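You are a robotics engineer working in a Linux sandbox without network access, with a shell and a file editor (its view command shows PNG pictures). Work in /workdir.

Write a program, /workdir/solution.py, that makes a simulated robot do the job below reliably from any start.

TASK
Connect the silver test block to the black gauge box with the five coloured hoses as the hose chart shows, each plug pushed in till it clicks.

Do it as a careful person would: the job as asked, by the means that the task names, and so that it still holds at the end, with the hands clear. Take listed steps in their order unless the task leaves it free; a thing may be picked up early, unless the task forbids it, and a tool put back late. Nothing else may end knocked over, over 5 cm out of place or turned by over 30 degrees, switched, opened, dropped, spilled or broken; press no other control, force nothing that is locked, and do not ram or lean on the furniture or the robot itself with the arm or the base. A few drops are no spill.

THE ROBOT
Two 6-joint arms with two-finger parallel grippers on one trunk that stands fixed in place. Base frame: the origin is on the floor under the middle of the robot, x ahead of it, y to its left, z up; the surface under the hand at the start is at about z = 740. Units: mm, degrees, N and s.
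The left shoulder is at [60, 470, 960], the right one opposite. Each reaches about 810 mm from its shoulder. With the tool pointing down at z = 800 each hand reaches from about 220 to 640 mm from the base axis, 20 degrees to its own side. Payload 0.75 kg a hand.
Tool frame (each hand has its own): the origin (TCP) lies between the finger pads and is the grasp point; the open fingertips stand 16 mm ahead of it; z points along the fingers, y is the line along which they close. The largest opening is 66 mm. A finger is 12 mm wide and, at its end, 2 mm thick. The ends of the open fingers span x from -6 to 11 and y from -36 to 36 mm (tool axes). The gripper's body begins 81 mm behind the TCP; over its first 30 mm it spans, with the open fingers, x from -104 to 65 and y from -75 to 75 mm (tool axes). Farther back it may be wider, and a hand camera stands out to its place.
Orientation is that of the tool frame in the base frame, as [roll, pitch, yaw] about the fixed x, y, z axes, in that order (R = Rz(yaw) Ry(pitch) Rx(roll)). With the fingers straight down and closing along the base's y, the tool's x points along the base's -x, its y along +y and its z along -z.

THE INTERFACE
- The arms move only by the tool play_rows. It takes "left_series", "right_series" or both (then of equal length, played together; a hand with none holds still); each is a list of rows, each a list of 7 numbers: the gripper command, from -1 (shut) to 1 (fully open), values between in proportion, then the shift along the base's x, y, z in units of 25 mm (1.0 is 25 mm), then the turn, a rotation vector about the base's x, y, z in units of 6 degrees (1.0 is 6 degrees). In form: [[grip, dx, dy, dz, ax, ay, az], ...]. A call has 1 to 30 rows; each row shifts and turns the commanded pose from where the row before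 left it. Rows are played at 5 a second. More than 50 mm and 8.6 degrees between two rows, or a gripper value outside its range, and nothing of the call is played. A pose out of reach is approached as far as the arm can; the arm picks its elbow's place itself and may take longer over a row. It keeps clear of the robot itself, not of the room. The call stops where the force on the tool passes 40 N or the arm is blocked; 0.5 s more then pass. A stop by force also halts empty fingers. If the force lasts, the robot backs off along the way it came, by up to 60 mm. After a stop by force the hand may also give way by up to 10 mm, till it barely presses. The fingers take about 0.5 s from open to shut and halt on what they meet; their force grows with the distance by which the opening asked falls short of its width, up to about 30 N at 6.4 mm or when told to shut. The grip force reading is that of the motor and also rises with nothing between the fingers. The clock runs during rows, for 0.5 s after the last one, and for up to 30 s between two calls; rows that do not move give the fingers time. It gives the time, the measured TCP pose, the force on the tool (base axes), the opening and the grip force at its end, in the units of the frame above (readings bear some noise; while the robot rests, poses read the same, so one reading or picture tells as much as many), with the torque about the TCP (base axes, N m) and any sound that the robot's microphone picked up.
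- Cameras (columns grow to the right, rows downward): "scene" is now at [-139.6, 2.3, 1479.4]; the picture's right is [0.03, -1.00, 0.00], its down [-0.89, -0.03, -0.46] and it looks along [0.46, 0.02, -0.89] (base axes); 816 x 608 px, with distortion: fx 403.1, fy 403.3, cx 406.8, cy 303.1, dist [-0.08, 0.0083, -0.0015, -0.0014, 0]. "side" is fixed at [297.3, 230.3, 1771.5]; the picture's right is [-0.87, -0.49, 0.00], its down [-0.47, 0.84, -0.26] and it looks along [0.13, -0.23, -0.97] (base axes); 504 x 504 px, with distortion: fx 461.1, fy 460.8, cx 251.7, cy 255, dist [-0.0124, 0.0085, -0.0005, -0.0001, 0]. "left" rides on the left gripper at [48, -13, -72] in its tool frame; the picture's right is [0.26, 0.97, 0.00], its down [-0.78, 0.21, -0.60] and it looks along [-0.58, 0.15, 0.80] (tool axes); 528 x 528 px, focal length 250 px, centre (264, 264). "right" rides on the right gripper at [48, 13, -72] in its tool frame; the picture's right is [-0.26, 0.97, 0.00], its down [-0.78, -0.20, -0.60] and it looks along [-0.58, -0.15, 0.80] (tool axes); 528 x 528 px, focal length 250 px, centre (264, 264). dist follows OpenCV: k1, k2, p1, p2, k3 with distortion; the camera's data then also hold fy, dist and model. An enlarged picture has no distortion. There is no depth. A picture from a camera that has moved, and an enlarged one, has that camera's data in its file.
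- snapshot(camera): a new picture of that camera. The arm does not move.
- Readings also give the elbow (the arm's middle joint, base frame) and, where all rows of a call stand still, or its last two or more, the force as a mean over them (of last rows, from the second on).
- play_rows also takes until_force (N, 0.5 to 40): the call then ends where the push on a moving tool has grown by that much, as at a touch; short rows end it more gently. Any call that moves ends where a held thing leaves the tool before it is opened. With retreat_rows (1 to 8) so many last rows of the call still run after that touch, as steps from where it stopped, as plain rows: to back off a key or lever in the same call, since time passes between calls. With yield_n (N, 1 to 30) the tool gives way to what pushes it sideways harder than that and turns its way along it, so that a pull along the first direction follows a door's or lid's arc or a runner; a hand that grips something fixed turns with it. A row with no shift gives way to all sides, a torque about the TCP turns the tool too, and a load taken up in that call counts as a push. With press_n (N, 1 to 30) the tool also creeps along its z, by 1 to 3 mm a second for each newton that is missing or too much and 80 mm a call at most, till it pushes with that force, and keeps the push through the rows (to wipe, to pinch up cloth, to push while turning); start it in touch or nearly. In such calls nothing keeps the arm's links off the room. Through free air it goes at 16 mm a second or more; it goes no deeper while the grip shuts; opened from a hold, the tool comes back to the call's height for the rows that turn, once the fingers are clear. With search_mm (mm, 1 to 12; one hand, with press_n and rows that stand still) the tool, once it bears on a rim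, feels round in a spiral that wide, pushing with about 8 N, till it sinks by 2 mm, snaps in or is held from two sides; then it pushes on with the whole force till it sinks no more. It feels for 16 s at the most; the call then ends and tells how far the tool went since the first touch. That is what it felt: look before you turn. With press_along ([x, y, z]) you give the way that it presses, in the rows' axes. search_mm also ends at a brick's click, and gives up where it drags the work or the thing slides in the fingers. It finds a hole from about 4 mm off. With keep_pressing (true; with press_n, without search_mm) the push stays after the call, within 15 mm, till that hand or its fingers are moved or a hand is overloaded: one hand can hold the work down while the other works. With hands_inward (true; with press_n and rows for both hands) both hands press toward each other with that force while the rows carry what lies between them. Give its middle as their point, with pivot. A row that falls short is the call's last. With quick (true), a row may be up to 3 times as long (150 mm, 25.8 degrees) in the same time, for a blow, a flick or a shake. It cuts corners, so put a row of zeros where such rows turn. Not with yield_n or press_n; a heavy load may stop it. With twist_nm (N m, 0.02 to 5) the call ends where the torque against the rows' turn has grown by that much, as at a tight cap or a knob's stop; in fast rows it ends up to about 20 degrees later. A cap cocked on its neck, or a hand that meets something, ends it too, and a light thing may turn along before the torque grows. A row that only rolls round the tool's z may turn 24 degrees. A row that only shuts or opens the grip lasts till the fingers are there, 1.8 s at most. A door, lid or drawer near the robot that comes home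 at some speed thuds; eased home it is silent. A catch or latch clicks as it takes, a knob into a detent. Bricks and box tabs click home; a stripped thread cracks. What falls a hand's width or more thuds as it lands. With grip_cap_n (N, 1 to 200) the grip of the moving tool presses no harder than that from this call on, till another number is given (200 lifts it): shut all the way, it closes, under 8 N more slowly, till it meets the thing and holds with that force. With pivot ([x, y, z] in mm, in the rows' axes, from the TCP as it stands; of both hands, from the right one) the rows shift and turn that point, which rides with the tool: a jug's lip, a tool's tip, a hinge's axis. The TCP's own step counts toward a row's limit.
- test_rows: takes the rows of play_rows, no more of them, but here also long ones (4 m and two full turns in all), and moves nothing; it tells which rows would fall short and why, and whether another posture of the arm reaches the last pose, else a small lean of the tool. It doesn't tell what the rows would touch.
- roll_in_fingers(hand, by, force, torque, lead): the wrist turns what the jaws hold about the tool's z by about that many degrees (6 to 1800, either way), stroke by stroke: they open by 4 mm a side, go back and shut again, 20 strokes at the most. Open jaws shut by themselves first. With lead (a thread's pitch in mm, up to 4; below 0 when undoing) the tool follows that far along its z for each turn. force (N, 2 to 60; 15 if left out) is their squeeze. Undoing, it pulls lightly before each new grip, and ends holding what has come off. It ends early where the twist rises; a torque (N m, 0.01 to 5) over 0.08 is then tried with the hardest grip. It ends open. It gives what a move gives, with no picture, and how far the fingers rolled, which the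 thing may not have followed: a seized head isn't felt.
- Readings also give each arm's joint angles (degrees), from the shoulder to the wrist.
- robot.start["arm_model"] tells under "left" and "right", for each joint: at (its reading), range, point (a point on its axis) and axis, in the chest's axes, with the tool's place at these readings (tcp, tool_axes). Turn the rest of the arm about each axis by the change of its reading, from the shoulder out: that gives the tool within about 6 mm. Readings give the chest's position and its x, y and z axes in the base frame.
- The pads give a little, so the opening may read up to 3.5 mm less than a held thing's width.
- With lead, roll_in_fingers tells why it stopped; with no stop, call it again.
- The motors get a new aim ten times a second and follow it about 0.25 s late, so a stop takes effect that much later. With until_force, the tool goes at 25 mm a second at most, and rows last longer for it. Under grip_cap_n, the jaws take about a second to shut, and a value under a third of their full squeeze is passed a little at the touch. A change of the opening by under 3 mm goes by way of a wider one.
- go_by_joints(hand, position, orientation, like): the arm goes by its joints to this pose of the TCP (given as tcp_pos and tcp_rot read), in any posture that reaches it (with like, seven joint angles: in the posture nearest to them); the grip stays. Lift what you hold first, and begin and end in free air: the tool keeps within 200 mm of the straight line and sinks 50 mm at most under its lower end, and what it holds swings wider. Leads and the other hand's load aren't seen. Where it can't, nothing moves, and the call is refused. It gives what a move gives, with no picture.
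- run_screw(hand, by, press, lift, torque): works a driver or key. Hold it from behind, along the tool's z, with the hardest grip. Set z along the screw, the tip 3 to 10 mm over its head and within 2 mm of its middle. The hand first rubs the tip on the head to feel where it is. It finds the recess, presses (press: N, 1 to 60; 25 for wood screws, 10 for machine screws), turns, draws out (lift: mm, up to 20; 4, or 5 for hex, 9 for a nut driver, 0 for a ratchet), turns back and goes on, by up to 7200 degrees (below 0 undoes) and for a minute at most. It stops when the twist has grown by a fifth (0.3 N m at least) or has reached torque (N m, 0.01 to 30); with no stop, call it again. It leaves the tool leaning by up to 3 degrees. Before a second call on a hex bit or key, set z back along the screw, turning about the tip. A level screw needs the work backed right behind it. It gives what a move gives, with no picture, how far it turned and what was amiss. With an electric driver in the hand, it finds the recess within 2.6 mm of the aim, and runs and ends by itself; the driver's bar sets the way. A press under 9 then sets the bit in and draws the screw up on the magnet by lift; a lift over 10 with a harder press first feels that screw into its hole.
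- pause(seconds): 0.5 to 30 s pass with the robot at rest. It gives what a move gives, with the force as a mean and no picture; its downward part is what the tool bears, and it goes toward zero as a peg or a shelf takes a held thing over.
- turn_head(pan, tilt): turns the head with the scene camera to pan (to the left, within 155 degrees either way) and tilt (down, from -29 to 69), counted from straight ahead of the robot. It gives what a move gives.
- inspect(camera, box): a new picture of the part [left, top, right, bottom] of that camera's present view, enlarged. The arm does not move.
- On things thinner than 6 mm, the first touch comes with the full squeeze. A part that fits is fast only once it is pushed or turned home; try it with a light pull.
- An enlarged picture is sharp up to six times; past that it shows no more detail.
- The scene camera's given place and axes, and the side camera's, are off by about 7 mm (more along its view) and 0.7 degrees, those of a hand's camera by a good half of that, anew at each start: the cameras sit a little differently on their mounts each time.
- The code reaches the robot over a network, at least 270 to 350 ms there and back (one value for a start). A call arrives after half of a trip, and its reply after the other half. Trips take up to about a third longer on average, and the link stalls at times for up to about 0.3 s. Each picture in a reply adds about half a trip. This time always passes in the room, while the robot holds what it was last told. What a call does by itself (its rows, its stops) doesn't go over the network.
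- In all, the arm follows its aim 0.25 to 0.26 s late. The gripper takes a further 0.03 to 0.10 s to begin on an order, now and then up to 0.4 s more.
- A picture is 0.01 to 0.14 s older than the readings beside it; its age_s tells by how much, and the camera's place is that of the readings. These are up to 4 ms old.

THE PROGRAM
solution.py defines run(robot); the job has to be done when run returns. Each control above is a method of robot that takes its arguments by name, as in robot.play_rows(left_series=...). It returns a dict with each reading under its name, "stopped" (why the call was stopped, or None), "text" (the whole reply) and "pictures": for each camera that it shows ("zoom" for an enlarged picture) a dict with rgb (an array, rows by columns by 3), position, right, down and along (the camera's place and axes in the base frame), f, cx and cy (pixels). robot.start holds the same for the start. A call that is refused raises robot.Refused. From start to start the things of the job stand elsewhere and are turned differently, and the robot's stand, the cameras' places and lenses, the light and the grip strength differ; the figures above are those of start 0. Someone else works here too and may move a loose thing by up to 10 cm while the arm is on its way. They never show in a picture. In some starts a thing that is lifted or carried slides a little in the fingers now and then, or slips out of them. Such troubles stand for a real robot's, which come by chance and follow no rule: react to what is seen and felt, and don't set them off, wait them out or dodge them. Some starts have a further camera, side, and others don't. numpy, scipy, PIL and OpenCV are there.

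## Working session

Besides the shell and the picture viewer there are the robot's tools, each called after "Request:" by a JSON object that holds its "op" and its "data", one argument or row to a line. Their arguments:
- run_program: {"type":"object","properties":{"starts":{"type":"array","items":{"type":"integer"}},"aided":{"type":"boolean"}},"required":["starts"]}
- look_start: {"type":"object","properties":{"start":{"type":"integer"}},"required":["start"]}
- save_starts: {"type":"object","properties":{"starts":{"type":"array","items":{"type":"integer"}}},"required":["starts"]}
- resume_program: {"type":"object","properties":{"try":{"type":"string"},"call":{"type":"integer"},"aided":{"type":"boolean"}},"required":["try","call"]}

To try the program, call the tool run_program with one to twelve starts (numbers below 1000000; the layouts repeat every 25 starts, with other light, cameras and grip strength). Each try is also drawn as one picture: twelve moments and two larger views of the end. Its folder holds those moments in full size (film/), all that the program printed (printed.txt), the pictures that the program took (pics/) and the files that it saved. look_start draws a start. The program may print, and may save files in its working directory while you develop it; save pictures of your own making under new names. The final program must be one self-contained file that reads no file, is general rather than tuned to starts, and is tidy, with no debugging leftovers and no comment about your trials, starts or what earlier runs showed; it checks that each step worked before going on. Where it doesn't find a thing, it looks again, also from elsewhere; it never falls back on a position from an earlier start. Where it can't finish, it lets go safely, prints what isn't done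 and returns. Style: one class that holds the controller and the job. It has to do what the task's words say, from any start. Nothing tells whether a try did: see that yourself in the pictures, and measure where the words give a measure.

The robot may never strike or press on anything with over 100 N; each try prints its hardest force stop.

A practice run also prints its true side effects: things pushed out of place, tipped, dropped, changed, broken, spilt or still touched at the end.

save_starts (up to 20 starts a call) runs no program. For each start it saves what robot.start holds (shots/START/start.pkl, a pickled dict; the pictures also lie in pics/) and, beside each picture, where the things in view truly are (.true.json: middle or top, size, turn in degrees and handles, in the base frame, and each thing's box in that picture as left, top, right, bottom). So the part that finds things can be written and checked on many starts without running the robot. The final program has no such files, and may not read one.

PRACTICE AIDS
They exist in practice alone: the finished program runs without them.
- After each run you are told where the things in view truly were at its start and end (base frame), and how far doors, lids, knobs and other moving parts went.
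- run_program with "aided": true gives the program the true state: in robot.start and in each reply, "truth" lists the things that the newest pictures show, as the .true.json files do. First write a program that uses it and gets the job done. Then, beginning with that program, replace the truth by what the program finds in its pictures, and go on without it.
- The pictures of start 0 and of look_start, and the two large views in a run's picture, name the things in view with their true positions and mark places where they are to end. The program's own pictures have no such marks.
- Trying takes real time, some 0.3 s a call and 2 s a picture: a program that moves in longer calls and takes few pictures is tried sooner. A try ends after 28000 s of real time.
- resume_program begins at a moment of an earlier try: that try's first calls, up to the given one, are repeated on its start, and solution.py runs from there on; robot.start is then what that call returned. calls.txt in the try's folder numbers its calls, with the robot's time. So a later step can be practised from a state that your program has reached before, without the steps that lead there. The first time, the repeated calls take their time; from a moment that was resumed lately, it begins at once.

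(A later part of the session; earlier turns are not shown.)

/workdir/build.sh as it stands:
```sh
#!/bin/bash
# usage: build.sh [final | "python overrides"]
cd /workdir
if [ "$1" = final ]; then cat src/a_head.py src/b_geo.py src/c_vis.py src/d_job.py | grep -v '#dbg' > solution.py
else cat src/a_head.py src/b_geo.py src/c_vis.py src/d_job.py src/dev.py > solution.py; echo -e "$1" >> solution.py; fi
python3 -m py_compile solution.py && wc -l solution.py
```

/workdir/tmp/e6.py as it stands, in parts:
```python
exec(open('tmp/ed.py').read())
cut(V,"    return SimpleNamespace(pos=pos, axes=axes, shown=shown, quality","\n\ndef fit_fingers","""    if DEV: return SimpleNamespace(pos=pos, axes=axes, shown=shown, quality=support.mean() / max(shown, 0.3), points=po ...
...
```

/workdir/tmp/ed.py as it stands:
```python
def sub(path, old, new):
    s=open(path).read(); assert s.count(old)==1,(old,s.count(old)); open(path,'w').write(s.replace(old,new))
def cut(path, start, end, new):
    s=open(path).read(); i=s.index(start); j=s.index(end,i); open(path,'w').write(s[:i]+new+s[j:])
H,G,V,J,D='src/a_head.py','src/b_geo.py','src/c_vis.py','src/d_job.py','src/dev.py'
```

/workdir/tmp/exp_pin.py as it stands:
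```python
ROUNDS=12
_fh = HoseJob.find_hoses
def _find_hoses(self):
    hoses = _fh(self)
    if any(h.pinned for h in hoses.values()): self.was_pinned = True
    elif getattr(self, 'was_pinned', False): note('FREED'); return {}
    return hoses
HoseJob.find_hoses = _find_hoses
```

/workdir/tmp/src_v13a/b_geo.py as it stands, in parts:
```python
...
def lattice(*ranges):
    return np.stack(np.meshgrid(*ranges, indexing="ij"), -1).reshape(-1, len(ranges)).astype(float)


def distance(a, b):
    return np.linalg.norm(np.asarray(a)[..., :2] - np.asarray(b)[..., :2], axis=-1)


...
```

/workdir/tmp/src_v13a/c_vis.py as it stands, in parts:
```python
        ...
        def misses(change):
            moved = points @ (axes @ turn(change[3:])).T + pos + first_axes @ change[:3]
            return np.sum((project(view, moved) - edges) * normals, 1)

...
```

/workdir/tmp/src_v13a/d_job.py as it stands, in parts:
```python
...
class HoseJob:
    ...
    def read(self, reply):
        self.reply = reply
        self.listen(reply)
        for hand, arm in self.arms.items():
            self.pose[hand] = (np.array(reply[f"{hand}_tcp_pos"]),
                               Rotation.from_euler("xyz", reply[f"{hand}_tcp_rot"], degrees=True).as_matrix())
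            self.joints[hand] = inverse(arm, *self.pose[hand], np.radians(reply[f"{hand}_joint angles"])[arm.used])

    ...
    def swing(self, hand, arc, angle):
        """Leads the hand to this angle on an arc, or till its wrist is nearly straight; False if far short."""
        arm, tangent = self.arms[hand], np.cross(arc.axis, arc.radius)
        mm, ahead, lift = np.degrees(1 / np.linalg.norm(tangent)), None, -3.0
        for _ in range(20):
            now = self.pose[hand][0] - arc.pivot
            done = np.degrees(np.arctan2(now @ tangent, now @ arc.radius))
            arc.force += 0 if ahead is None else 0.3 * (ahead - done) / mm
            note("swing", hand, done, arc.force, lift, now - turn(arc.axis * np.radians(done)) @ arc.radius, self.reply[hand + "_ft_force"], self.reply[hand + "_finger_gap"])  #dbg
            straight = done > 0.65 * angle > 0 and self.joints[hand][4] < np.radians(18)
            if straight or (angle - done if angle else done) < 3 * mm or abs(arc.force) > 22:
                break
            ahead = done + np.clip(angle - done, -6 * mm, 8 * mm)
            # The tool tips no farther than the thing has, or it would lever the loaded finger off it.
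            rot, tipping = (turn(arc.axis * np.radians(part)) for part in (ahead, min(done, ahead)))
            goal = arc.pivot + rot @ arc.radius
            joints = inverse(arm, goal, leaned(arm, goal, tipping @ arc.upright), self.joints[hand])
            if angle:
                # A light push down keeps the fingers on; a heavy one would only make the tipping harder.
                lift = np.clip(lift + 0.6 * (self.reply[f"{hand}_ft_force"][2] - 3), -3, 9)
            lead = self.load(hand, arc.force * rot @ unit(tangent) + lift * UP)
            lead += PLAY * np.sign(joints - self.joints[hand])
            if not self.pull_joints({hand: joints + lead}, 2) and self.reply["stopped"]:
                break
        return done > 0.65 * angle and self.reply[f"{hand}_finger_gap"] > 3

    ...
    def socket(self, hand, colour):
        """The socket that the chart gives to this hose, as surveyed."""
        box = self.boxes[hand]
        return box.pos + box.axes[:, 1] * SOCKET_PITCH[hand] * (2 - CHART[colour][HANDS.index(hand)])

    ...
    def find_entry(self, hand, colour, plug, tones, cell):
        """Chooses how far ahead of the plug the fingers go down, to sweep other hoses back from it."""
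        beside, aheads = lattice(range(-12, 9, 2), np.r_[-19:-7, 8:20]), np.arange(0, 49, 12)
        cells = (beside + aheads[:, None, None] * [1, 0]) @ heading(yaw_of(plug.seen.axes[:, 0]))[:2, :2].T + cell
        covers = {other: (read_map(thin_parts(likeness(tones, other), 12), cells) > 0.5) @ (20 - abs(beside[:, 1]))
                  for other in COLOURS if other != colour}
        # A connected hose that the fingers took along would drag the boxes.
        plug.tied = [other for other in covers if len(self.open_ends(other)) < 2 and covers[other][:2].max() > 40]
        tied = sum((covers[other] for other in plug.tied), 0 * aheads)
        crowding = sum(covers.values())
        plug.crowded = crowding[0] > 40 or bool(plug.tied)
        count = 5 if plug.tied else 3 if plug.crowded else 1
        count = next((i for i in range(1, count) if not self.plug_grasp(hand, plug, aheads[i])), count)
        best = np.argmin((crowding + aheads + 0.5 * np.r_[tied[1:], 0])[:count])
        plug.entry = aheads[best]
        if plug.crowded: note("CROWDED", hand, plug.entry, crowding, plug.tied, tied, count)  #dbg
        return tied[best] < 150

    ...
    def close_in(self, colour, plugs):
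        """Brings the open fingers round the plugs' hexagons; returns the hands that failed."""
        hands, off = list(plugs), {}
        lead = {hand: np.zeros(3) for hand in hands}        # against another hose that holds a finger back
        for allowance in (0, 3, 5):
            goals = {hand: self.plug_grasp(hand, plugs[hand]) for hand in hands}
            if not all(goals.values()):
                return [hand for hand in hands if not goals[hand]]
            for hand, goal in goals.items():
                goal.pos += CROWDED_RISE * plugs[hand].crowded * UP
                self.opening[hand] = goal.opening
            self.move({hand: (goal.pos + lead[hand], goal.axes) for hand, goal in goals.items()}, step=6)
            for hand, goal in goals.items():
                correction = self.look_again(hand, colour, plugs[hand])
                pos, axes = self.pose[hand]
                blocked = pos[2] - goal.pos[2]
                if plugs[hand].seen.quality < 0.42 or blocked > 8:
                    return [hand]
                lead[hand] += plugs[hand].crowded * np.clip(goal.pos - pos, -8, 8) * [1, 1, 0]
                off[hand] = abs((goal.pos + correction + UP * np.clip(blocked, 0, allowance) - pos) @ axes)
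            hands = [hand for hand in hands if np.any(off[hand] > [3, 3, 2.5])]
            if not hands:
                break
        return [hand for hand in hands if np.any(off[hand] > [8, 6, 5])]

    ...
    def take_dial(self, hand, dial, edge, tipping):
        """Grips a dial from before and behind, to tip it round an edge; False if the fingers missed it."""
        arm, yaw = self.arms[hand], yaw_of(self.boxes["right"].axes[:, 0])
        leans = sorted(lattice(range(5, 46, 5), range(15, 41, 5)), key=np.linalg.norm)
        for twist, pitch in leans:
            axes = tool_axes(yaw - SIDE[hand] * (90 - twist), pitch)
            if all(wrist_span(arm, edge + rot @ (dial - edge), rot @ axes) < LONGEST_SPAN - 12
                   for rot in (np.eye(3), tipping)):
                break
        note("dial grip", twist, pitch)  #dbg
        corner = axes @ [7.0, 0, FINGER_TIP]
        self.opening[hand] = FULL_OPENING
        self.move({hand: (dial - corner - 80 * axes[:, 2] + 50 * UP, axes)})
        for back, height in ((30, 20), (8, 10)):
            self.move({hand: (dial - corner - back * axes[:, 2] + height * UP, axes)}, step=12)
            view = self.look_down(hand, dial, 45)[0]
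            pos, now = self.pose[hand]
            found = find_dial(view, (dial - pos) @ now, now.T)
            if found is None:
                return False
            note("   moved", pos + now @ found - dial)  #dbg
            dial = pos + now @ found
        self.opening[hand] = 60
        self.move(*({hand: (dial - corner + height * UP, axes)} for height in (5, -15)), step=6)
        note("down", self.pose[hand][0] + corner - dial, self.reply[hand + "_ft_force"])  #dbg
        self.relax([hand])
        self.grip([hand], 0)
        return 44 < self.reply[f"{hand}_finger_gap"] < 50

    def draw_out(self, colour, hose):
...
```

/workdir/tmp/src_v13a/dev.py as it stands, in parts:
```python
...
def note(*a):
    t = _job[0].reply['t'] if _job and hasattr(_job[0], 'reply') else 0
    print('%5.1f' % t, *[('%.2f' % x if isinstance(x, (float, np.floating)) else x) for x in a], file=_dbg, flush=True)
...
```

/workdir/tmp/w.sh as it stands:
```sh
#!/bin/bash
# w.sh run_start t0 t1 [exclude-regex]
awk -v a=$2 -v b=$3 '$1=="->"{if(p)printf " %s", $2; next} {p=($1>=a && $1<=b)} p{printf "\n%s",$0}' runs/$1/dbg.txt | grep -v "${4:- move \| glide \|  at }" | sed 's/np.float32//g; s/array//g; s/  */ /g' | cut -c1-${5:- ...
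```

View /workdir/tmp/a.png

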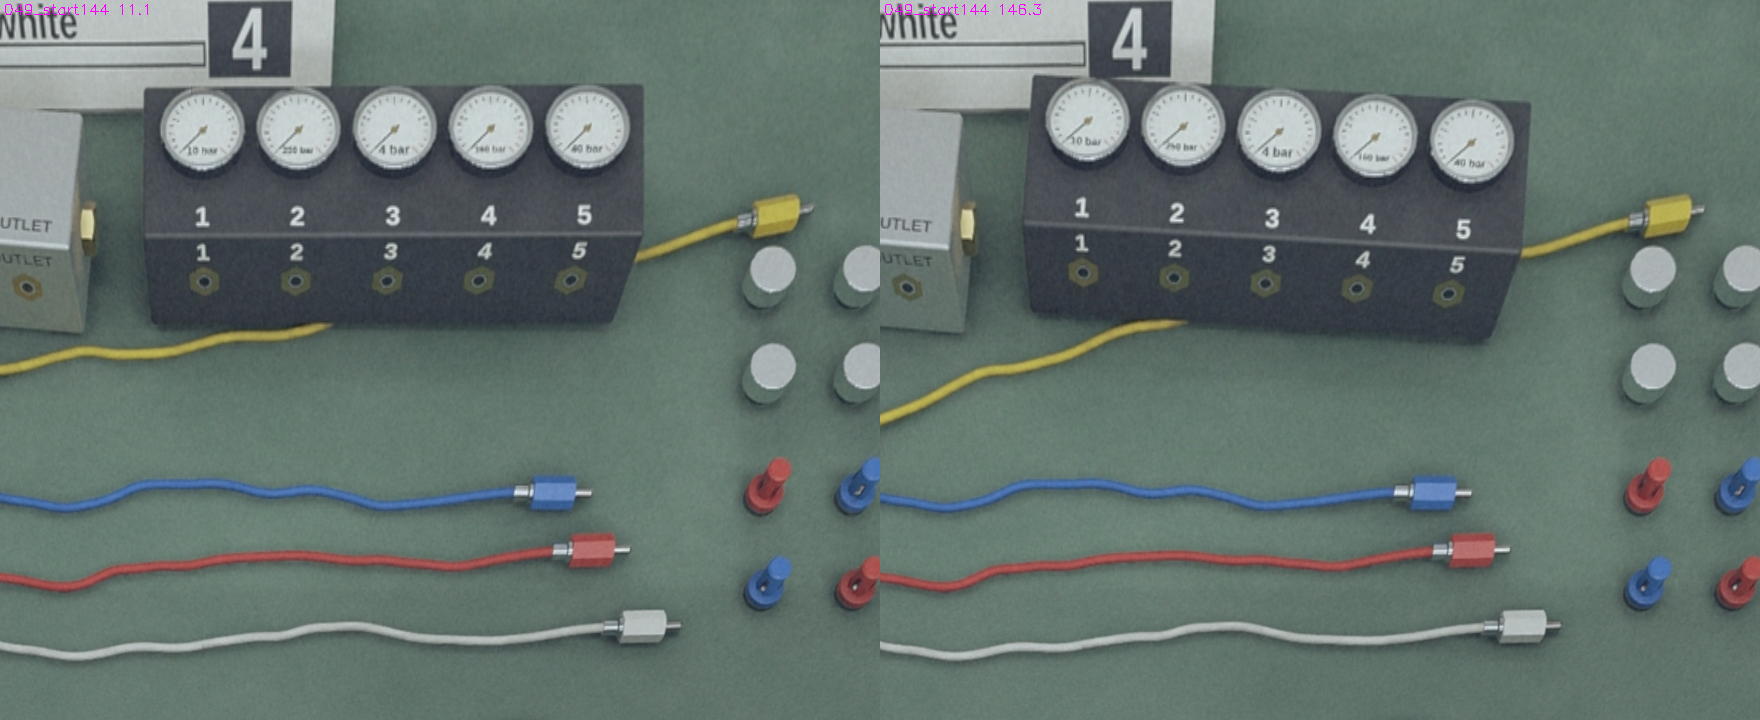

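```bash
cd /workdir; for r in 041_start94 046_start119 048_start144 049_start19 049_start44 049_start119; do echo == $r; awk '$1<330' runs/$r/dbg.txt | grep 'swing\|STOP\|down\|dial grip' | sed 's/swing right//; s/  */ /g; s/stopped in row//; s/; the comm.*//' | cut -c1-90 | head -22; done
```

```text
== 041_start94
 54.4 dial grip 20.00 30.00
 68.3 down [ 3.24 1.05 -7.11] [2.2, -0.9, 10.7]
 71.5 0.00 3.00 [-0. -0. 0.] [-9.4, -3.1, 3.8] 46.80
 73.2 1.43 4.73 [ 0.41 -0.43 -1.1 ] [-26.8, -11.4, 15.3] 46.40
 74.6 3.08 6.36 [ 0.49 -0.37 -1.45] [-27.4, -11.1, 14.6] 46.40
 76.2 5.03 7.85 [ 0.69 -0.62 -2.28] [-29.1, -10.0, 11.9] 46.40
 77.6 7.32 9.18 [ 0.76 -0.77 -2.93] [-29.7, -9.1, 9.8] 46.40
 79.2 9.68 10.47 [ 0.77 -0.83 -3.57] [-31.2, -8.5, 9.4] 46.40
 80.7 12.29 11.65 [ 0.68 -0.69 -4.02] [-32.4, -8.7, 8.8] 46.80
 82.2 14.63 11.82 [ 0.56 -0.75 -4.44] [-30.5, -6.5, 4.6] 46.40
 89.2 15.17 11.82 [ 0.54 -0.56 -4.64] [-24.9, -3.3, 6.4] 46.40
 90.6 12.19 11.41 [ 0.53 -0.59 -3.1 ] [5.2, 10.6, -0.7] 46.80
 92.1 9.14 11.04 [ 0.5 -0.91 -2.19] [5.1, 11.0, -0.2] 46.40
 93.6 6.11 10.66 [ 0.38 -0.34 -1.34] [2.3, 8.6, 0.0] 46.80
 95.1 2.37 10.61 [ 0.14 -0.25 -0.39] [-0.9, 8.0, 0.0] 46.80
 96.6 0.72 10.27 [-0.04 0.18 0.09] [-2.5, 6.1, 0.0] 46.80
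== 046_start119
 92.4 dial grip 20.00 30.00
110.9 down [ 1.81 0.97 -6.76] [0.2, -1.8, 10.9]
113.9 0.00 3.00 [0. 0. 0.] [-0.6, -0.9, 4.8] 47.10
115.3 0.99 4.94 [ 0.36 0.2 -0.96] [-25.8, -10.9, 15.6] 47.10
116.7 2.08 6.83 [ 0.37 0. -1.04] [-30.2, -11.2, 13.1] 46.80
118.2 3.16 8.72 [ 0.47 -0.1 -1.4 ] [-30.9, -10.6, 12.2] 46.80
119.6 4.41 10.54 [ 0.53 0. -1.69] [-32.9, -9.8, 9.9] 46.80
121.0 6.91 11.77 [ 0.68 -0.4 -2.57] [-33.1, -8.7, 6.6] 46.80
122.4 9.51 12.95 [ 0.74 -0.5 -3.41] [-32.9, -7.0, 6.3] 46.80
123.8 13.47 13.50 [ 0.56 -0.4 -3.9 ] [-34.5, -6.4, 6.1] 47.10
130.6 14.57 13.50 [ 0.45 -0.4 -3.63] [-27.1, -3.7, 5.8] 47.10
132.0 14.47 11.75 [ 0.42 -0.3 -3.31] [6.8, 12.4, -3.5] 47.10
133.4 13.42 10.44 [ 0.54 -0.7 -3.69] [2.1, 10.4, -2.8] 47.10
134.8 11.87 9.37 [ 0.62 -0.7 -3.61] [8.3, 11.9, -0.8] 47.10
136.3 10.09 8.40 [ 0.66 -0.6 -3.2 ] [6.4, 10.4, -1.1] 47.10
137.7 7.58 7.77 [ 0.66 -0.5 -2.63] [5.7, 8.9, 0.2] 47.10
139.5 STOPPED  3 (right hand): the held thing left the tool
== 048_start144
100.6 dial grip 20.00 30.00
120.2 down [ 3.6 0.89 -5.47] [2.4, -0.7, 10.2]
123.5 0.00 3.00 [-0. 0. 0.] [-0.5, -1.1, 7.6] 46.70
124.9 1.12 4.88 [ 0.27 0.28 -0.73] [-28.0, -12.8, 16.2] 46.70
126.4 2.02 6.86 [ 0.36 0.07 -1.01] [-29.8, -11.8, 15.2] 46.70
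127.9 3.41 8.60 [ 0.4 0.05 -1.22] [-32.3, -12.3, 13.4] 46.70
129.4 4.38 10.55 [ 0.46 -0.17 -1.48] [-33.6, -10.5, 10.4] 46.70
131.0 STOPPED  3 (right hand): the force on the tool passed its limit at 40 N (the reading
131.0 5.58 10.55 [ 0.58 0.41 -2.01] [2.1, -0.4, 6.8] 46.70
132.5 2.17 10.34 [ 0.13 0.77 -0.39] [-1.5, 6.9, -1.6] 46.70
134.0 1.97 9.42 [ 0.13 1.07 -0.39] [1.7, 7.0, -4.4] 46.70
135.4 1.81 8.58 [ 0.06 1.07 -0.2 ] [4.0, 8.1, -4.3] 46.70
191.8 dial grip 15.00 35.00
212.3 down [ 3.46 1.65 -3.63] [-0.1, -2.6, 11.7]
215.5 -0.00 3.00 [-0. -0. 0.] [-10.5, -5.6, 8.6] 46.10
216.9 1.19 4.85 [ 0.28 0.46 -0.77] [-29.1, -11.8, 18.1] 46.10
218.4 2.19 6.78 [ 0.31 0.52 -0.9 ] [-29.5, -11.3, 16.1] 46.10
219.9 3.71 8.47 [ 0.46 0.47 -1.46] [-33.8, -12.4, 14.8] 46.10
221.4 5.04 10.24 [ 0.58 0.63 -1.98] [-34.7, -11.5, 13.9] 46.10
223.1 STOPPED  3 (right hand): the force on the tool passed its limit at 40 N (the reading
223.1 7.18 10.24 [ 0.57 0.75 -2.27] [2.4, -1.2, 4.6] 46.10
224.6 4.13 9.87 [ 0.33 0.16 -1.06] [0.0, 5.0, -3.0] 46.10
== 049_start19
 52.3 dial grip 20.00 30.00
 71.5 down [ 1.38 0.37 -5.64] [-0.8, -2.3, 10.9]
 74.6 0.00 3.00 -3.00 [-0. -0. 0.] [-3.6, -1.3, 3.9] 47.10
 76.0 0.93 4.96 -2.46 [ 0.35 -0.39 -0.93] [-27.0, -11.9, 16.3] 47.10
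 77.9 STOPPED  3 (right hand): the held thing left the tool
131.9 dial grip 15.00 35.00
151.9 down [ 2.75 1.6 -4.3 ] [2.4, -1.3, 13.9]
155.0 0.00 3.00 -3.00 [ 0. -0. 0.] [-12.2, -5.2, 9.7] 46.40
156.5 1.00 4.93 1.02 [ 0.24 0.26 -0.66] [-27.0, -10.7, 6.4] 46.40
158.0 3.40 6.21 3.06 [ 0.43 0.27 -1.31] [-21.5, -6.5, -1.9] 46.40
159.4 5.64 7.56 0.12 [ 0.58 0.28 -2.04] [-27.5, -8.6, 4.9] 46.40
160.9 7.97 8.87 1.26 [ 0.57 0.19 -2.37] [-29.4, -7.5, -0.4] 46.40
162.4 11.03 9.84 -0.78 [ 0.62 0.67 -3.38] [-31.0, -6.6, 5.1] 46.40
163.8 14.10 10.26 0.48 [ 0.49 0.44 -3.74] [-31.4, -6.7, 0.0] 46.40
170.8 14.45 10.26 -3.00 [ 0.46 0.53 -3.71] [-24.6, -3.4, 2.2] 46.40
172.2 12.76 9.25 -3.00 [ 0.56 0.4 -3.64] [8.6, 10.6, -0.6] 46.40
173.8 10.72 8.40 -3.00 [ 0.59 0.38 -3.09] [7.7, 9.2, 1.1] 46.40
175.3 8.45 7.66 -3.00 [ 0.65 -0.03 -2.75] [7.3, 9.5, -0.6] 46.40
176.8 5.91 7.05 -3.00 [ 0.58 0.07 -2.06] [6.9, 9.0, -0.3] 46.40
178.2 3.29 6.48 -3.00 [ 0.59 -0.03 -1.76] [4.8, 5.6, 1.9] 46.40
179.8 0.97 6.03 -3.00 [ 0.39 0.06 -1.05] [5.9, 6.1, 1.3] 46.40
== 049_start44
 93.8 dial grip 20.00 30.00
112.9 down [ 2.15 -0.38 -7.64] [3.8, -0.8, 11.1]
116.0 -0.00 3.00 -3.00 [ 0. -0. 0.] [-6.3, -4.3, 4.8] 46.80
117.5 0.97 4.95 -1.92 [ 0.4 -0.11 -1.04] [-27.3, -11.8, 12.8] 46.80
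119.4 STOPPED  3 (right hand): the held thing left the tool
173.1 dial grip 15.00 35.00
192.7 down [ 2.32 1.58 -4.9 ] [2.6, -1.5, 12.3]
195.8 0.00 3.00 -3.00 [ 0. 0. -0.] [-8.8, -3.0, 6.2] 46.20
197.2 1.36 4.77 -1.08 [ 0.13 0.14 -0.36] [-26.3, -11.9, 12.9] 46.20
198.7 4.20 5.84 4.86 [ 0.44 -0.09 -1.39] [-21.6, -5.5, -8.1] 46.20
200.1 7.68 6.61 -1.80 [ 0.61 0.04 -2.47] [-20.8, -5.5, 8.5] 46.20
201.6 11.15 7.39 1.50 [ 0.54 0.08 -2.91] [-25.5, -5.5, 0.0] 46.20
203.1 14.74 7.51 -0.30 [ 0.41 0.1 -3.36] [-25.6, -4.2, 2.7] 46.20
209.9 14.93 7.51 -3.00 [ 0.41 0.19 -3.5 ] [-19.2, -2.6, 3.9] 46.20
211.4 13.35 6.45 -3.00 [ 0.46 -0.23 -3.08] [11.0, 10.1, 0.8] 46.20
212.9 11.10 5.70 -3.00 [ 0.51 -0.02 -2.7 ] [9.1, 8.4, 2.0] 46.40
214.3 8.00 5.35 -3.00 [ 0.43 0.03 -1.78] [5.6, 6.6, 4.2] 46.40
215.8 3.96 5.44 -3.00 [ 0.29 -0.28 -0.88] [4.9, 3.8, 4.1] 46.40
217.2 2.45 4.35 -3.00 [ 0.43 -0.01 -1.23] [11.7, 8.7, -0.4] 46.20
218.7 2.30 3.27 -3.00 [ 0.44 0.09 -1.26] [11.9, 9.3, -0.2] 46.40
220.2 2.24 2.22 -3.00 [ 0.43 0.1 -1.23] [20.0, 10.6, -0.2] 46.40
221.6 2.14 1.22 -3.00 [ 0.38 0.1 -1.07] [18.1, 10.4, -1.9] 46.40
== 049_start119
 90.3 dial grip 20.00 30.00
108.8 down [ 1.77 1.67 -6.08] [0.4, -1.7, 11.1]
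111.8 0.00 3.00 -3.00 [0. 0. 0.] [3.9, 2.7, 4.6] 46.80
113.3 0.97 4.94 -2.04 [ 0.28 0.2 -0.75] [-26.1, -10.2, 13.9] 46.80
114.7 3.56 6.14 4.50 [ 0.49 -0.1 -1.49] [-25.9, -8.5, -7.8] 46.80
116.1 5.80 7.49 -1.98 [ 0.74 -0.3 -2.61] [-24.8, -5.8, 5.8] 46.80
117.5 8.27 8.73 -0.30 [ 0.71 -0.2 -2.99] [-28.8, -8.7, 1.9] 46.80
118.9 11.24 9.74 -0.96 [ 0.69 -0.2 -3.74] [-30.0, -6.9, 2.9] 46.80
120.3 14.25 10.10 -1.02 [ 0.56 -0.2 -4.27] [-27.8, -5.4, 1.6] 46.80
127.1 14.72 10.10 -3.00 [ 0.52 -0.4 -4.26] [-22.9, -3.1, 3.2] 46.80
128.6 10.99 10.04 -3.00 [ 0.47 0.1 -2.47] [-3.1, 7.3, 4.1] 47.10
129.5 STOPPED  1 (right hand): the held thing left the tool
```

```bash
cd /workdir; for r in 049_start104 049_start108; do echo == $r; awk '$1<330' runs/$r/dbg.txt | grep 'swing\|STOP\|down\|dial grip' | sed 's/swing right//; s/  */ /g; s/stopped in row//; s/; the comm.*//' | cut -c1-90 | head -22; done; tmp/w.sh 049_start144 176 205 ' glide ' 130 | grep -v 'move left' | head -20; ls runs/049_start44/film
```

```text
== 049_start104
 57.4 dial grip 20.00 35.00
 76.9 down [ 1.04 1.19 -4.59] [-6.5, -6.2, 10.2]
 80.1 0.00 3.00 -3.00 [ 0. -0. 0.] [2.0, 1.8, 7.3] 46.50
 81.6 2.34 4.17 -0.42 [-0.27 0.42 -0.46] [25.9, 14.3, -4.8] 46.50
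 83.1 4.44 5.46 -3.00 [-0.21 0.05 -0.37] [29.8, 15.0, -1.9] 46.50
 84.6 7.07 6.47 -3.00 [-0.06 0.64 -0.19] [28.2, 13.0, -2.8] 46.50
 86.1 11.09 6.76 -3.00 [-0. 0.91 -0.11] [28.9, 12.9, -0.9] 46.50
 87.6 15.77 6.68 -3.00 [0.27 1.81 0.53] [23.6, 10.7, 0.7] 46.50
 89.1 20.64 6.52 -3.00 [0.37 2.58 0.94] [23.3, 10.4, 1.1] 46.50
 95.9 21.28 6.52 -3.00 [0.46 2.72 1.37] [19.7, 8.4, 1.4] 46.50
 97.4 20.00 5.39 -3.00 [0.19 3.03 0.11] [9.4, -0.5, 13.8] 46.50
 98.9 17.88 4.72 -3.00 [0.19 2.42 0.21] [0.3, -5.3, 12.8] 46.50
100.4 14.72 4.58 -3.00 [0.13 2.1 0.04] [1.7, -4.5, 11.3] 46.50
102.0 10.29 5.11 -3.00 [-0.07 0.78 -0.25] [3.8, -2.3, 7.5] 46.80
103.5 5.31 5.94 -3.00 [-0.28 0.19 -0.52] [3.2, -3.3, 6.1] 46.70
105.0 1.22 6.30 -3.00 [-0.52 -1.19 -0.7 ] [-3.7, -8.7, 5.5] 46.50
== 049_start108
 46.9 dial grip 15.00 25.00
 66.4 down [ 2.88 1. -5.09] [-4.5, -4.4, 10.4]
 69.5 -0.00 3.00 -3.00 [ 0. -0. 0.] [5.4, 4.3, 6.8] 46.20
 70.9 2.29 4.19 -0.72 [-0.85 -0.47 -1.42] [25.4, 13.2, -4.3] 46.20
 72.3 4.53 5.41 -3.00 [-1.21 -0.33 -2.14] [28.4, 15.0, -0.7] 46.20
 73.8 6.94 6.54 -3.00 [-1.1 -0.46 -2.18] [29.7, 15.1, -3.2] 46.20
 75.2 9.50 7.59 -3.00 [-0.99 -0.26 -2.17] [29.6, 16.3, -3.7] 46.20
 76.6 12.71 8.30 -3.00 [-0.83 -0.55 -2.21] [30.5, 14.0, -0.9] 46.20
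 78.0 16.40 8.76 -3.00 [-0.68 -0.14 -2.11] [28.9, 12.8, -0.6] 46.20
 79.4 21.07 8.69 -3.00 [-0.41 -0.06 -1.74] [27.3, 10.4, 0.0] 46.20
 80.9 26.49 8.24 -3.00 [-0.21 -0.03 -1.51] [24.5, 7.8, 2.7] 46.40
 87.7 26.97 8.24 -3.00 [-0.18 0.15 -1.22] [19.7, 6.0, 2.1] 46.40
 89.2 25.04 7.45 -3.00 [-0.51 0.02 -3.03] [13.3, 2.6, 14.4] 46.20
 90.6 22.50 6.99 -3.00 [-0.67 0.09 -3.1 ] [1.4, -5.3, 10.8] 46.20
 92.0 20.04 6.49 -3.00 [-0.86 0.07 -3.31] [0.3, -5.8, 11.4] 46.20
 93.5 17.30 6.13 -3.00 [-0.97 -0.19 -3.2 ] [1.7, -5.9, 8.3] 46.20
 94.9 14.30 5.92 -3.00 [-1.15 -0.39 -3.21] [1.1, -4.7, 8.0] 46.20
 96.3 10.91 5.90 -3.00 [-1.34 -0.54 -3.19] [1.4, -4.9, 7.3] 46.20
 97.8 7.13 6.10 -3.00 [-1.51 -0.63 -3.03] [1.5, -3.7, 4.5] 46.20
 99.2 3.24 6.35 -3.00 [-1.75 -0.73 -2.99] [0.5, -5.1, 5.1] 46.20
100.7 0.99 5.83 -3.00 [-1.77 -0.76 -2.77] [-11.0, -10.9, 7.9] 46.20

178.1 held left [ 1.54 0.5 11.33] pitch 21.40 yaw -0.77 q 0.70 gap 14.10 o017
178.1 dial grip 10.00 30.00
189.8 move right [ 522.59 -174.31 954.06] err [ 1.61 -0.29 -11.86] [-0.38 2.24 0.03]
192.2 move right [ 528.28 -149.97 880.76] err [-2.28 -1.23 -2.36] [-0.18 0.13 0.1 ]
192.2 dial [27.9 -4.08 59.94] 0.60
192.2 moved [ 0. -12.7 -5.3]
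194.7 move right [ 530.78 -151.96 846.4 ] err [0.22 0.76 0.8 ] [-0.23 -0.12 0.05]
194.7 dial [13.5 3.26 32.97] 0.60
194.7 moved [-2. 0.7 -0.7]
198.1 move right [ 529.69 -147.36 813.78] err [1.21 0.56 9.02] [ 0.53 -0.83 0.15]
198.1 down [ 1.21 0.56 -5.98] [-3.2, -4.3, 11.8]
00_0s.png
01_20s.png
02_37s.png
03_56s.png
04_76s.png
05_94s.png
06_113s.png
07_137s.png
08_170s.png
09_203s.png
10_239s.png
11_270s.png
```

```bash
cd /workdir; cat > tmp/e50.py <<'E'
exec(open('tmp/ed.py').read())
sub(J,'''np.linalg.norm(tangent)), None, -3.0''','''np.linalg.norm(tangent)), None, -2.0 if angle else -3.0''')
sub(J,'''np.clip(lift + 0.6 * (self.reply[f"{hand}_ft_force"][2] - 3), -3, 9)''','''np.clip(lift + 0.25 * (self.reply[f"{hand}_ft_force"][2] - 7), -3, 0)''')
sub(J,'''(angle - done if angle else done) < 3 * mm''','''(angle - done if angle else done - 1.5 * mm) < 3 * mm''')
sub(J,'''sorted(lattice(range(5, 46, 5), range(15, 41, 5)), key=np.linalg.norm)''','''sorted(lattice(range(5, 46, 5), range(15, 41, 5)), key=lambda lean: np.hypot(1.5 * lean[0], lean[1]))''')
sub(J,'''        return 44 < self.reply[f"{hand}_finger_gap"] < 50
''','''        return 44 < self.reply[f"{hand}_finger_gap"] < 59       # the dial alone, or with the box's back
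''')
sub(J,'''        if plug.crowded: note("CROWDED"''','''        if self.misses[colour, hand] < 2 and any(distance(plug.pos, self.socket(end, other)) < 130
                                                 for other, end in self.latched if other in plug.tied):
            # Near its socket a hose is too stiff to be swept aside, so the plug is better fetched from under it.
            self.misses[colour, hand] = 2
            note("STIFF", hand, plug.tied)  #dbg
            return False
        if plug.crowded: note("CROWDED"''')
sub(J,'''for hand, goal in goals.items()}, step=6)
            for hand, goal in goals.items():
''','''for hand, goal in goals.items()}, step=6)
            if self.reply["stopped"]:
                return hands
            for hand, goal in goals.items():
''')
E
python3 tmp/e50.py && ./build.sh "$(cat tmp/exp_pin.py)"
```

```text
1847 solution.py
```

Request:
{"op": "run_program", "data": {
  "starts": [19,44,69,94,119,144,104,108],
  "aided": true
}}

```text
start 19: the program ran to its end; ended at 186 s after 89 calls; force stops 0; side effects: none; picture: runs/050_start19/film.png
truly, at the start (base frame, mm): blue test hose middle [374.0, 78.0, 743.0]; blue test plug middle [378.0, 352.0, 749.0], turned 0.0 degrees; blue test plug middle [370.0, -196.0, 749.0], turned 1.0 degrees; green test hose middle [215.0, 97.0, 743.0]; green test plug middle [214.0, 371.0, 749.0], turned 171.0 degrees; green test plug middle [216.0, -177.0, 749.0], turned 1.0 degrees; red test hose middle [327.0, 54.0, 743.0]; red test plug middle [321.0, 328.0, 749.0], turned 6.0 degrees; red test plug middle [334.0, -220.0, 749.0], turned 2.0 degrees; yellow test hose middle [491.0, -64.0, 743.0]; yellow test plug middle [440.0, 205.0, 749.0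], turned -170.0 degrees; yellow test plug middle [543.0, -333.0, 749.0], turned 11.0 degrees; white test hose middle [280.0, 23.0, 743.0]; white test plug middle [275.0, 297.0, 749.0], turned 172.0 degrees; white test plug middle [286.0, -251.0, 749.0], turned 2.0 degrees; silver test block middle [526.0, 225.0, 773.0], turned -95.0 degrees
truly, at the end (base frame, mm): blue test hose middle [374.0, 78.0, 743.0]; blue test plug middle [378.0, 352.0, 749.0], turned 1.0 degrees; blue test plug middle [370.0, -196.0, 749.0], turned 8.0 degrees; green test hose middle [215.0, 97.0, 743.0]; green test plug middle [214.0, 371.0, 749.0], turned 171.0 degrees; green test plug middle [216.0, -177.0, 749.0], turned 1.0 degrees; red test hose middle [327.0, 54.0, 743.0]; red test plug middle [321.0, 328.0, 749.0], turned 165.0 degrees; red test plug middle [334.0, -220.0, 749.0], turned 3.0 degrees; yellow test hose middle [381.0, 50.0, 746.0]; yellow test plug middle [418.0, 305.0, 747.0], turned -24.0 degrees; yellow test plug middle [466.0, -199.0, 747.0], turned -148.0 degrees; white test hose middle [280.0, 23.0, 743.0]; white test plug middle [275.0, 297.0, 749.0], turned 172.0 degrees; white test plug middle [286.0, -251.0, 749.0], turned 2.0 degrees; blue check valve middle [310.0, -441.0, 755.0], turned 130.0 degrees
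Not connected: blue hose at the test block, blue hose at the gauge box, green hose at the test block, green hose at the gauge box, red hose at the test block, red hose at the gauge box, yellow hose at the test block, yellow hose at the gauge box, white hose at the test block, white hose at the gauge box

start 44: the program ran to its end; ended at 144 s after 67 calls; force stops 0; side effects: none; picture: runs/050_start44/film.png
truly, at the start (base frame, mm): blue test hose middle [374.0, 78.0, 743.0]; blue test plug middle [378.0, 352.0, 749.0], turned 0.0 degrees; blue test plug middle [370.0, -196.0, 749.0], turned 1.0 degrees; green test hose middle [215.0, 97.0, 743.0]; green test plug middle [214.0, 371.0, 749.0], turned 171.0 degrees; green test plug middle [216.0, -177.0, 749.0], turned 1.0 degrees; red test hose middle [327.0, 54.0, 743.0]; red test plug middle [320.0, 328.0, 749.0], turned 6.0 degrees; red test plug middle [334.0, -220.0, 749.0], turned 2.0 degrees; yellow test hose middle [491.0, -64.0, 743.0]; yellow test plug middle [440.0, 205.0, 749.0], turned -170.0 degrees; yellow test plug middle [543.0, -333.0, 749.0], turned 11.0 degrees; white test hose middle [280.0, 23.0, 743.0]; white test plug middle [275.0, 297.0, 749.0], turned 172.0 degrees; white test plug middle [286.0, -251.0, 749.0], turned 2.0 degrees; black gauge box middle [524.0, -88.0, 778.0], turned -90.0 degrees
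truly, at the end (base frame, mm): blue test hose middle [374.0, 78.0, 743.0]; blue test plug middle [378.0, 352.0, 749.0], turned 0.0 degrees; blue test plug middle [370.0, -196.0, 749.0], turned 179.0 degrees; green test hose middle [215.0, 97.0, 743.0]; green test plug middle [214.0, 371.0, 749.0], turned 171.0 degrees; green test plug middle [216.0, -177.0, 749.0], turned 1.0 degrees; red test hose middle [327.0, 54.0, 743.0]; red test plug middle [320.0, 328.0, 749.0], turned 153.0 degrees; red test plug middle [334.0, -220.0, 749.0], turned 5.0 degrees; yellow test hose middle [366.0, 44.0, 748.0]; yellow test plug middle [425.0, 291.0, 748.0], turned 159.0 degrees; yellow test plug middle [467.0, -181.0, 747.0], turned 46.0 degrees; white test hose middle [280.0, 23.0, 743.0]; white test plug middle [275.0, 297.0, 749.0], turned 172.0 degrees; white test plug middle [286.0, -251.0, 749.0], turned 2.0 degrees; blue check valve middle [310.0, -441.0, 755.0], turned 130.0 degrees
Not connected: blue hose at the test block, blue hose at the gauge box, green hose at the test block, green hose at the gauge box, red hose at the test block, red hose at the gauge box, yellow hose at the test block, yellow hose at the gauge box, white hose at the test block, white hose at the gauge box

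start 69: the program ran to its end; ended at 181 s after 87 calls; force stops 0; side effects: none; picture: runs/050_start69/film.png
truly, at the start (base frame, mm): blue test hose middle [374.0, 78.0, 743.0]; blue test plug middle [378.0, 352.0, 749.0], turned 0.0 degrees; blue test plug middle [370.0, -196.0, 749.0], turned 1.0 degrees; green test hose middle [215.0, 97.0, 743.0]; green test plug middle [214.0, 371.0, 749.0], turned 171.0 degrees; green test plug middle [216.0, -177.0, 749.0], turned 1.0 degrees; red test hose middle [327.0, 54.0, 743.0]; red test plug middle [321.0, 328.0, 749.0], turned 6.0 degrees; red test plug middle [334.0, -220.0, 749.0], turned 2.0 degrees; yellow test hose middle [491.0, -64.0, 743.0]; yellow test plug middle [440.0, 205.0, 749.0], turned -170.0 degrees; yellow test plug middle [543.0, -333.0, 749.0], turned 11.0 degrees; white test hose middle [280.0, 23.0, 743.0]; white test plug middle [275.0, 297.0, 749.0], turned 172.0 degrees; white test plug middle [286.0, -251.0, 749.0], turned 2.0 degrees; black gauge box middle [524.0, -88.0, 778.0], turned -90.0 degrees
truly, at the end (base frame, mm): blue test hose middle [374.0, 78.0, 743.0]; blue test plug middle [378.0, 352.0, 749.0], turned 4.0 degrees; blue test plug middle [370.0, -196.0, 749.0], turned 168.0 degrees; green test hose middle [215.0, 97.0, 743.0]; green test plug middle [214.0, 371.0, 749.0], turned 171.0 degrees; green test plug middle [216.0, -177.0, 749.0], turned 1.0 degrees; red test hose middle [327.0, 54.0, 743.0]; red test plug middle [321.0, 328.0, 749.0], turned 8.0 degrees; red test plug middle [334.0, -220.0, 749.0], turned 2.0 degrees; yellow test hose middle [387.0, 95.0, 746.0]; yellow test plug middle [419.0, 357.0, 747.0], turned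 -20.0 degrees; yellow test plug middle [459.0, -160.0, 747.0], turned -150.0 degrees; white test hose middle [280.0, 23.0, 743.0]; white test plug middle [275.0, 297.0, 749.0], turned 172.0 degrees; white test plug middle [286.0, -251.0, 749.0], turned 2.0 degrees; blue check valve middle [310.0, -441.0, 755.0], turned 130.0 degrees
Not connected: blue hose at the test block, blue hose at the gauge box, green hose at the test block, green hose at the gauge box, red hose at the test block, red hose at the gauge box, yellow hose at the test block, yellow hose at the gauge box, white hose at the test block, white hose at the gauge box

start 94: the program ran to its end; ended at 195 s after 94 calls; force stops 0; side effects: none; picture: runs/050_start94/film.png
truly, at the start (base frame, mm): blue test hose middle [374.0, 78.0, 743.0]; blue test plug middle [378.0, 352.0, 749.0], turned 0.0 degrees; blue test plug middle [370.0, -196.0, 749.0], turned 1.0 degrees; green test hose middle [215.0, 97.0, 743.0]; green test plug middle [214.0, 371.0, 749.0], turned 171.0 degrees; green test plug middle [216.0, -177.0, 749.0], turned 1.0 degrees; red test hose middle [327.0, 54.0, 743.0]; red test plug middle [321.0, 328.0, 749.0], turned 6.0 degrees; red test plug middle [334.0, -220.0, 749.0], turned 2.0 degrees; yellow test hose middle [491.0, -64.0, 743.0]; yellow test plug middle [440.0, 205.0, 749.0], turned -170.0 degrees; yellow test plug middle [543.0, -333.0, 749.0], turned 11.0 degrees; white test hose middle [280.0, 23.0, 743.0]; white test plug middle [275.0, 297.0, 749.0], turned 172.0 degrees; white test plug middle [286.0, -251.0, 749.0], turned 2.0 degrees; silver test block middle [526.0, 225.0, 773.0], turned -95.0 degrees
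truly, at the end (base frame, mm): blue test hose middle [374.0, 78.0, 743.0]; blue test plug middle [378.0, 352.0, 749.0], turned 0.0 degrees; blue test plug middle [370.0, -196.0, 749.0], turned 172.0 degrees; green test hose middle [215.0, 97.0, 743.0]; green test plug middle [214.0, 371.0, 749.0], turned 171.0 degrees; green test plug middle [216.0, -177.0, 749.0], turned 1.0 degrees; red test hose middle [327.0, 54.0, 743.0]; red test plug middle [321.0, 328.0, 749.0], turned 173.0 degrees; red test plug middle [334.0, -220.0, 749.0], turned 3.0 degrees; yellow test hose middle [380.0, 22.0, 746.0]; yellow test plug middle [416.0, 279.0, 747.0], turned -23.0 degrees; yellow test plug middle [470.0, -224.0, 747.0], turned -144.0 degrees; white test hose middle [280.0, 23.0, 743.0]; white test plug middle [275.0, 297.0, 749.0], turned 172.0 degrees; white test plug middle [286.0, -251.0, 749.0], turned 2.0 degrees; blue check valve middle [310.0, -441.0, 755.0], turned 130.0 degrees
Not connected: blue hose at the test block, blue hose at the gauge box, green hose at the test block, green hose at the gauge box, red hose at the test block, red hose at the gauge box, yellow hose at the test block, yellow hose at the gauge box, white hose at the test block, white hose at the gauge box

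start 119: the program ran to its end; ended at 183 s after 92 calls; force stops 0; side effects: none; picture: runs/050_start119/film.png
truly, at the start (base frame, mm): blue test hose middle [374.0, 78.0, 743.0]; blue test plug middle [378.0, 352.0, 749.0], turned 0.0 degrees; blue test plug middle [370.0, -196.0, 749.0], turned 1.0 degrees; green test hose middle [215.0, 97.0, 743.0]; green test plug middle [214.0, 371.0, 749.0], turned 171.0 degrees; green test plug middle [216.0, -177.0, 749.0], turned 1.0 degrees; red test hose middle [327.0, 54.0, 743.0]; red test plug middle [321.0, 328.0, 749.0], turned 6.0 degrees; red test plug middle [334.0, -220.0, 749.0], turned 2.0 degrees; yellow test hose middle [491.0, -64.0, 743.0]; yellow test plug middle [440.0, 205.0, 749.0], turned -170.0 degrees; yellow test plug middle [543.0, -333.0, 749.0], turned 11.0 degrees; white test hose middle [280.0, 23.0, 743.0]; white test plug middle [275.0, 297.0, 749.0], turned 172.0 degrees; white test plug middle [286.0, -251.0, 749.0], turned 2.0 degrees; black gauge box middle [524.0, -88.0, 778.0], turned -90.0 degrees
truly, at the end (base frame, mm): blue test hose middle [374.0, 78.0, 743.0]; blue test plug middle [378.0, 352.0, 749.0], turned 1.0 degrees; blue test plug middle [370.0, -196.0, 749.0], turned 6.0 degrees; green test hose middle [215.0, 97.0, 743.0]; green test plug middle [214.0, 371.0, 749.0], turned 171.0 degrees; green test plug middle [216.0, -177.0, 749.0], turned 1.0 degrees; red test hose middle [327.0, 54.0, 743.0]; red test plug middle [321.0, 328.0, 749.0], turned 162.0 degrees; red test plug middle [334.0, -220.0, 749.0], turned 3.0 degrees; yellow test hose middle [380.0, 20.0, 746.0]; yellow test plug middle [414.0, 277.0, 747.0], turned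 -23.0 degrees; yellow test plug middle [470.0, -226.0, 747.0], turned -144.0 degrees; white test hose middle [280.0, 23.0, 743.0]; white test plug middle [275.0, 297.0, 749.0], turned 172.0 degrees; white test plug middle [286.0, -251.0, 749.0], turned 2.0 degrees; blue check valve middle [310.0, -441.0, 755.0], turned 130.0 degrees
Not connected: blue hose at the test block, blue hose at the gauge box, green hose at the test block, green hose at the gauge box, red hose at the test block, red hose at the gauge box, yellow hose at the test block, yellow hose at the gauge box, white hose at the test block, white hose at the gauge box

start 144: the program ran to its end; ended at 278 s after 130 calls; force stops 0; side effects: none; picture: runs/050_start144/film.png
truly, at the start (base frame, mm): blue test hose middle [374.0, 78.0, 743.0]; blue test plug middle [378.0, 352.0, 749.0], turned 0.0 degrees; blue test plug middle [370.0, -196.0, 749.0], turned 1.0 degrees; green test hose middle [215.0, 97.0, 743.0]; green test plug middle [214.0, 371.0, 749.0], turned 171.0 degrees; green test plug middle [216.0, -177.0, 749.0], turned 1.0 degrees; red test hose middle [327.0, 54.0, 743.0]; red test plug middle [321.0, 328.0, 749.0], turned 6.0 degrees; red test plug middle [334.0, -220.0, 749.0], turned 2.0 degrees; yellow test hose middle [491.0, -64.0, 743.0]; yellow test plug middle [440.0, 205.0, 749.0], turned -170.0 degrees; yellow test plug middle [543.0, -333.0, 749.0], turned 11.0 degrees; white test hose middle [280.0, 23.0, 743.0]; white test plug middle [275.0, 297.0, 749.0], turned 172.0 degrees; white test plug middle [286.0, -251.0, 749.0], turned 2.0 degrees; silver test block middle [526.0, 225.0, 773.0], turned -95.0 degrees
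truly, at the end (base frame, mm): blue test hose middle [374.0, 78.0, 743.0]; blue test plug middle [378.0, 352.0, 749.0], turned 0.0 degrees; blue test plug middle [370.0, -196.0, 749.0], turned 6.0 degrees; green test hose middle [215.0, 97.0, 743.0]; green test plug middle [214.0, 371.0, 749.0], turned 171.0 degrees; green test plug middle [216.0, -177.0, 749.0], turned 1.0 degrees; red test hose middle [327.0, 54.0, 743.0]; red test plug middle [321.0, 328.0, 749.0], turned 9.0 degrees; red test plug middle [334.0, -220.0, 749.0], turned 2.0 degrees; yellow test hose middle [384.0, 56.0, 746.0]; yellow test plug middle [420.0, 315.0, 747.0], turned -20.0 degrees; yellow test plug middle [465.0, -193.0, 747.0], turned -146.0 degrees; white test hose middle [280.0, 23.0, 743.0]; white test plug middle [275.0, 297.0, 749.0], turned 172.0 degrees; white test plug middle [286.0, -251.0, 749.0], turned 2.0 degrees; blue check valve middle [310.0, -441.0, 755.0], turned 130.0 degrees
Not connected: blue hose at the test block, blue hose at the gauge box, green hose at the test block, green hose at the gauge box, red hose at the test block, red hose at the gauge box, yellow hose at the test block, yellow hose at the gauge box, white hose at the test block, white hose at the gauge box

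start 104: the program ran to its end; ended at 155 s after 70 calls; force stops 0; side effects: none; picture: runs/050_start104/film.png
truly, at the start (base frame, mm): blue test hose middle [426.0, 91.0, 745.0]; blue test plug middle [413.0, 363.0, 747.0], turned 0.0 degrees; blue test plug middle [426.0, -182.0, 748.0], turned 176.0 degrees; green test hose middle [296.0, 62.0, 743.0]; green test plug middle [283.0, 336.0, 749.0], turned 173.0 degrees; green test plug middle [308.0, -212.0, 749.0], turned 3.0 degrees; red test hose middle [459.0, 108.0, 743.0]; red test plug middle [493.0, 376.0, 749.0], turned -175.0 degrees; red test plug middle [374.0, -152.0, 749.0], turned 158.0 degrees; yellow test hose middle [578.0, 41.0, 743.0]; yellow test plug middle [512.0, 307.0, 749.0], turned 14.0 degrees; yellow test plug middle [645.0, -225.0, 749.0], turned -166.0 degrees; white test hose middle [332.0, 133.0, 743.0]; white test plug middle [343.0, 407.0, 749.0], turned 168.0 degrees; white test plug middle [321.0, -141.0, 749.0], turned -1.0 degrees; black gauge box middle [551.0, -47.0, 778.0], turned -92.0 degrees
truly, at the end (base frame, mm): blue test hose middle [426.0, 91.0, 745.0]; blue test plug middle [413.0, 363.0, 747.0], turned 0.0 degrees; blue test plug middle [427.0, -182.0, 748.0], turned 176.0 degrees; green test hose middle [296.0, 62.0, 743.0]; green test plug middle [283.0, 336.0, 749.0], turned -178.0 degrees; green test plug middle [308.0, -212.0, 749.0], turned 4.0 degrees; red test hose middle [456.0, 111.0, 744.0]; red test plug middle [491.0, 381.0, 747.0], turned -176.0 degrees; red test plug middle [379.0, -152.0, 747.0], turned -20.0 degrees; yellow test hose middle [311.0, 158.0, 750.0]; yellow test plug middle [281.0, -74.0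, 748.0], turned 17.0 degrees; yellow test plug middle [509.0, 238.0, 749.0], turned 72.0 degrees; white test hose middle [332.0, 133.0, 743.0]; white test plug middle [343.0, 407.0, 749.0], turned 177.0 degrees; white test plug middle [321.0, -141.0, 749.0], turned -1.0 degrees; blue check valve middle [360.0, -391.0, 755.0], turned 130.0 degrees
Not connected: blue hose at the test block, blue hose at the gauge box, green hose at the test block, green hose at the gauge box, red hose at the test block, red hose at the gauge box, yellow hose at the test block, yellow hose at the gauge box, white hose at the test block, white hose at the gauge box

start 108: the program ran to its end; ended at 149 s after 68 calls; force stops 0; side effects: none; picture: runs/050_start108/film.png
truly, at the start (base frame, mm): blue test hose middle [371.0, 84.0, 743.0]; blue test plug middle [370.0, 358.0, 749.0], turned 1.0 degrees; blue test plug middle [372.0, -190.0, 749.0], turned 2.0 degrees; green test hose middle [233.0, 57.0, 743.0]; green test plug middle [223.0, 331.0, 749.0], turned 173.0 degrees; green test plug middle [243.0, -217.0, 749.0], turned 3.0 degrees; red test hose middle [327.0, 54.0, 743.0]; red test plug middle [327.0, 328.0, 749.0], turned 5.0 degrees; red test plug middle [326.0, -220.0, 749.0], turned 1.0 degrees; yellow test hose middle [528.0, -23.0, 743.0]; yellow test plug middle [471.0, 245.0, 749.0], turned 13.0 degrees; yellow test plug middle [584.0, -291.0, 749.0], turned 70.0 degrees; white test hose middle [286.0, 85.0, 743.0]; white test plug middle [295.0, 358.0, 749.0], turned 169.0 degrees; white test plug middle [277.0, -189.0, 749.0], turned -1.0 degrees; black gauge box middle [529.0, -81.0, 778.0], turned -84.0 degrees
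truly, at the end (base frame, mm): blue test hose middle [369.0, 85.0, 745.0]; blue test plug middle [365.0, 359.0, 747.0], turned 0.0 degrees; blue test plug middle [368.0, -190.0, 748.0], turned -180.0 degrees; green test hose middle [233.0, 57.0, 743.0]; green test plug middle [223.0, 331.0, 749.0], turned 173.0 degrees; green test plug middle [243.0, -217.0, 749.0], turned 3.0 degrees; red test hose middle [329.0, 41.0, 744.0]; red test plug middle [334.0, 315.0, 748.0], turned -178.0 degrees; red test plug middle [331.0, -233.0, 747.0], turned 0.0 degrees; yellow test hose middle [317.0, 204.0, 749.0]; yellow test plug middle [311.0, -47.0, 748.0], turned -171.0 degrees; yellow test plug middle [486.0, 360.0, 747.0], turned -82.0 degrees; white test hose middle [286.0, 85.0, 743.0]; white test plug middle [295.0, 358.0, 749.0], turned 176.0 degrees; white test plug middle [277.0, -189.0, 749.0], turned -1.0 degrees; blue check valve middle [310.0, -441.0, 755.0], turned 130.0 degrees
Not connected: blue hose at the test block, blue hose at the gauge box, green hose at the test block, green hose at the gauge box, red hose at the test block, red hose at the gauge box, yellow hose at the test block, yellow hose at the gauge box, white hose at the test block, white hose at the gauge box
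```

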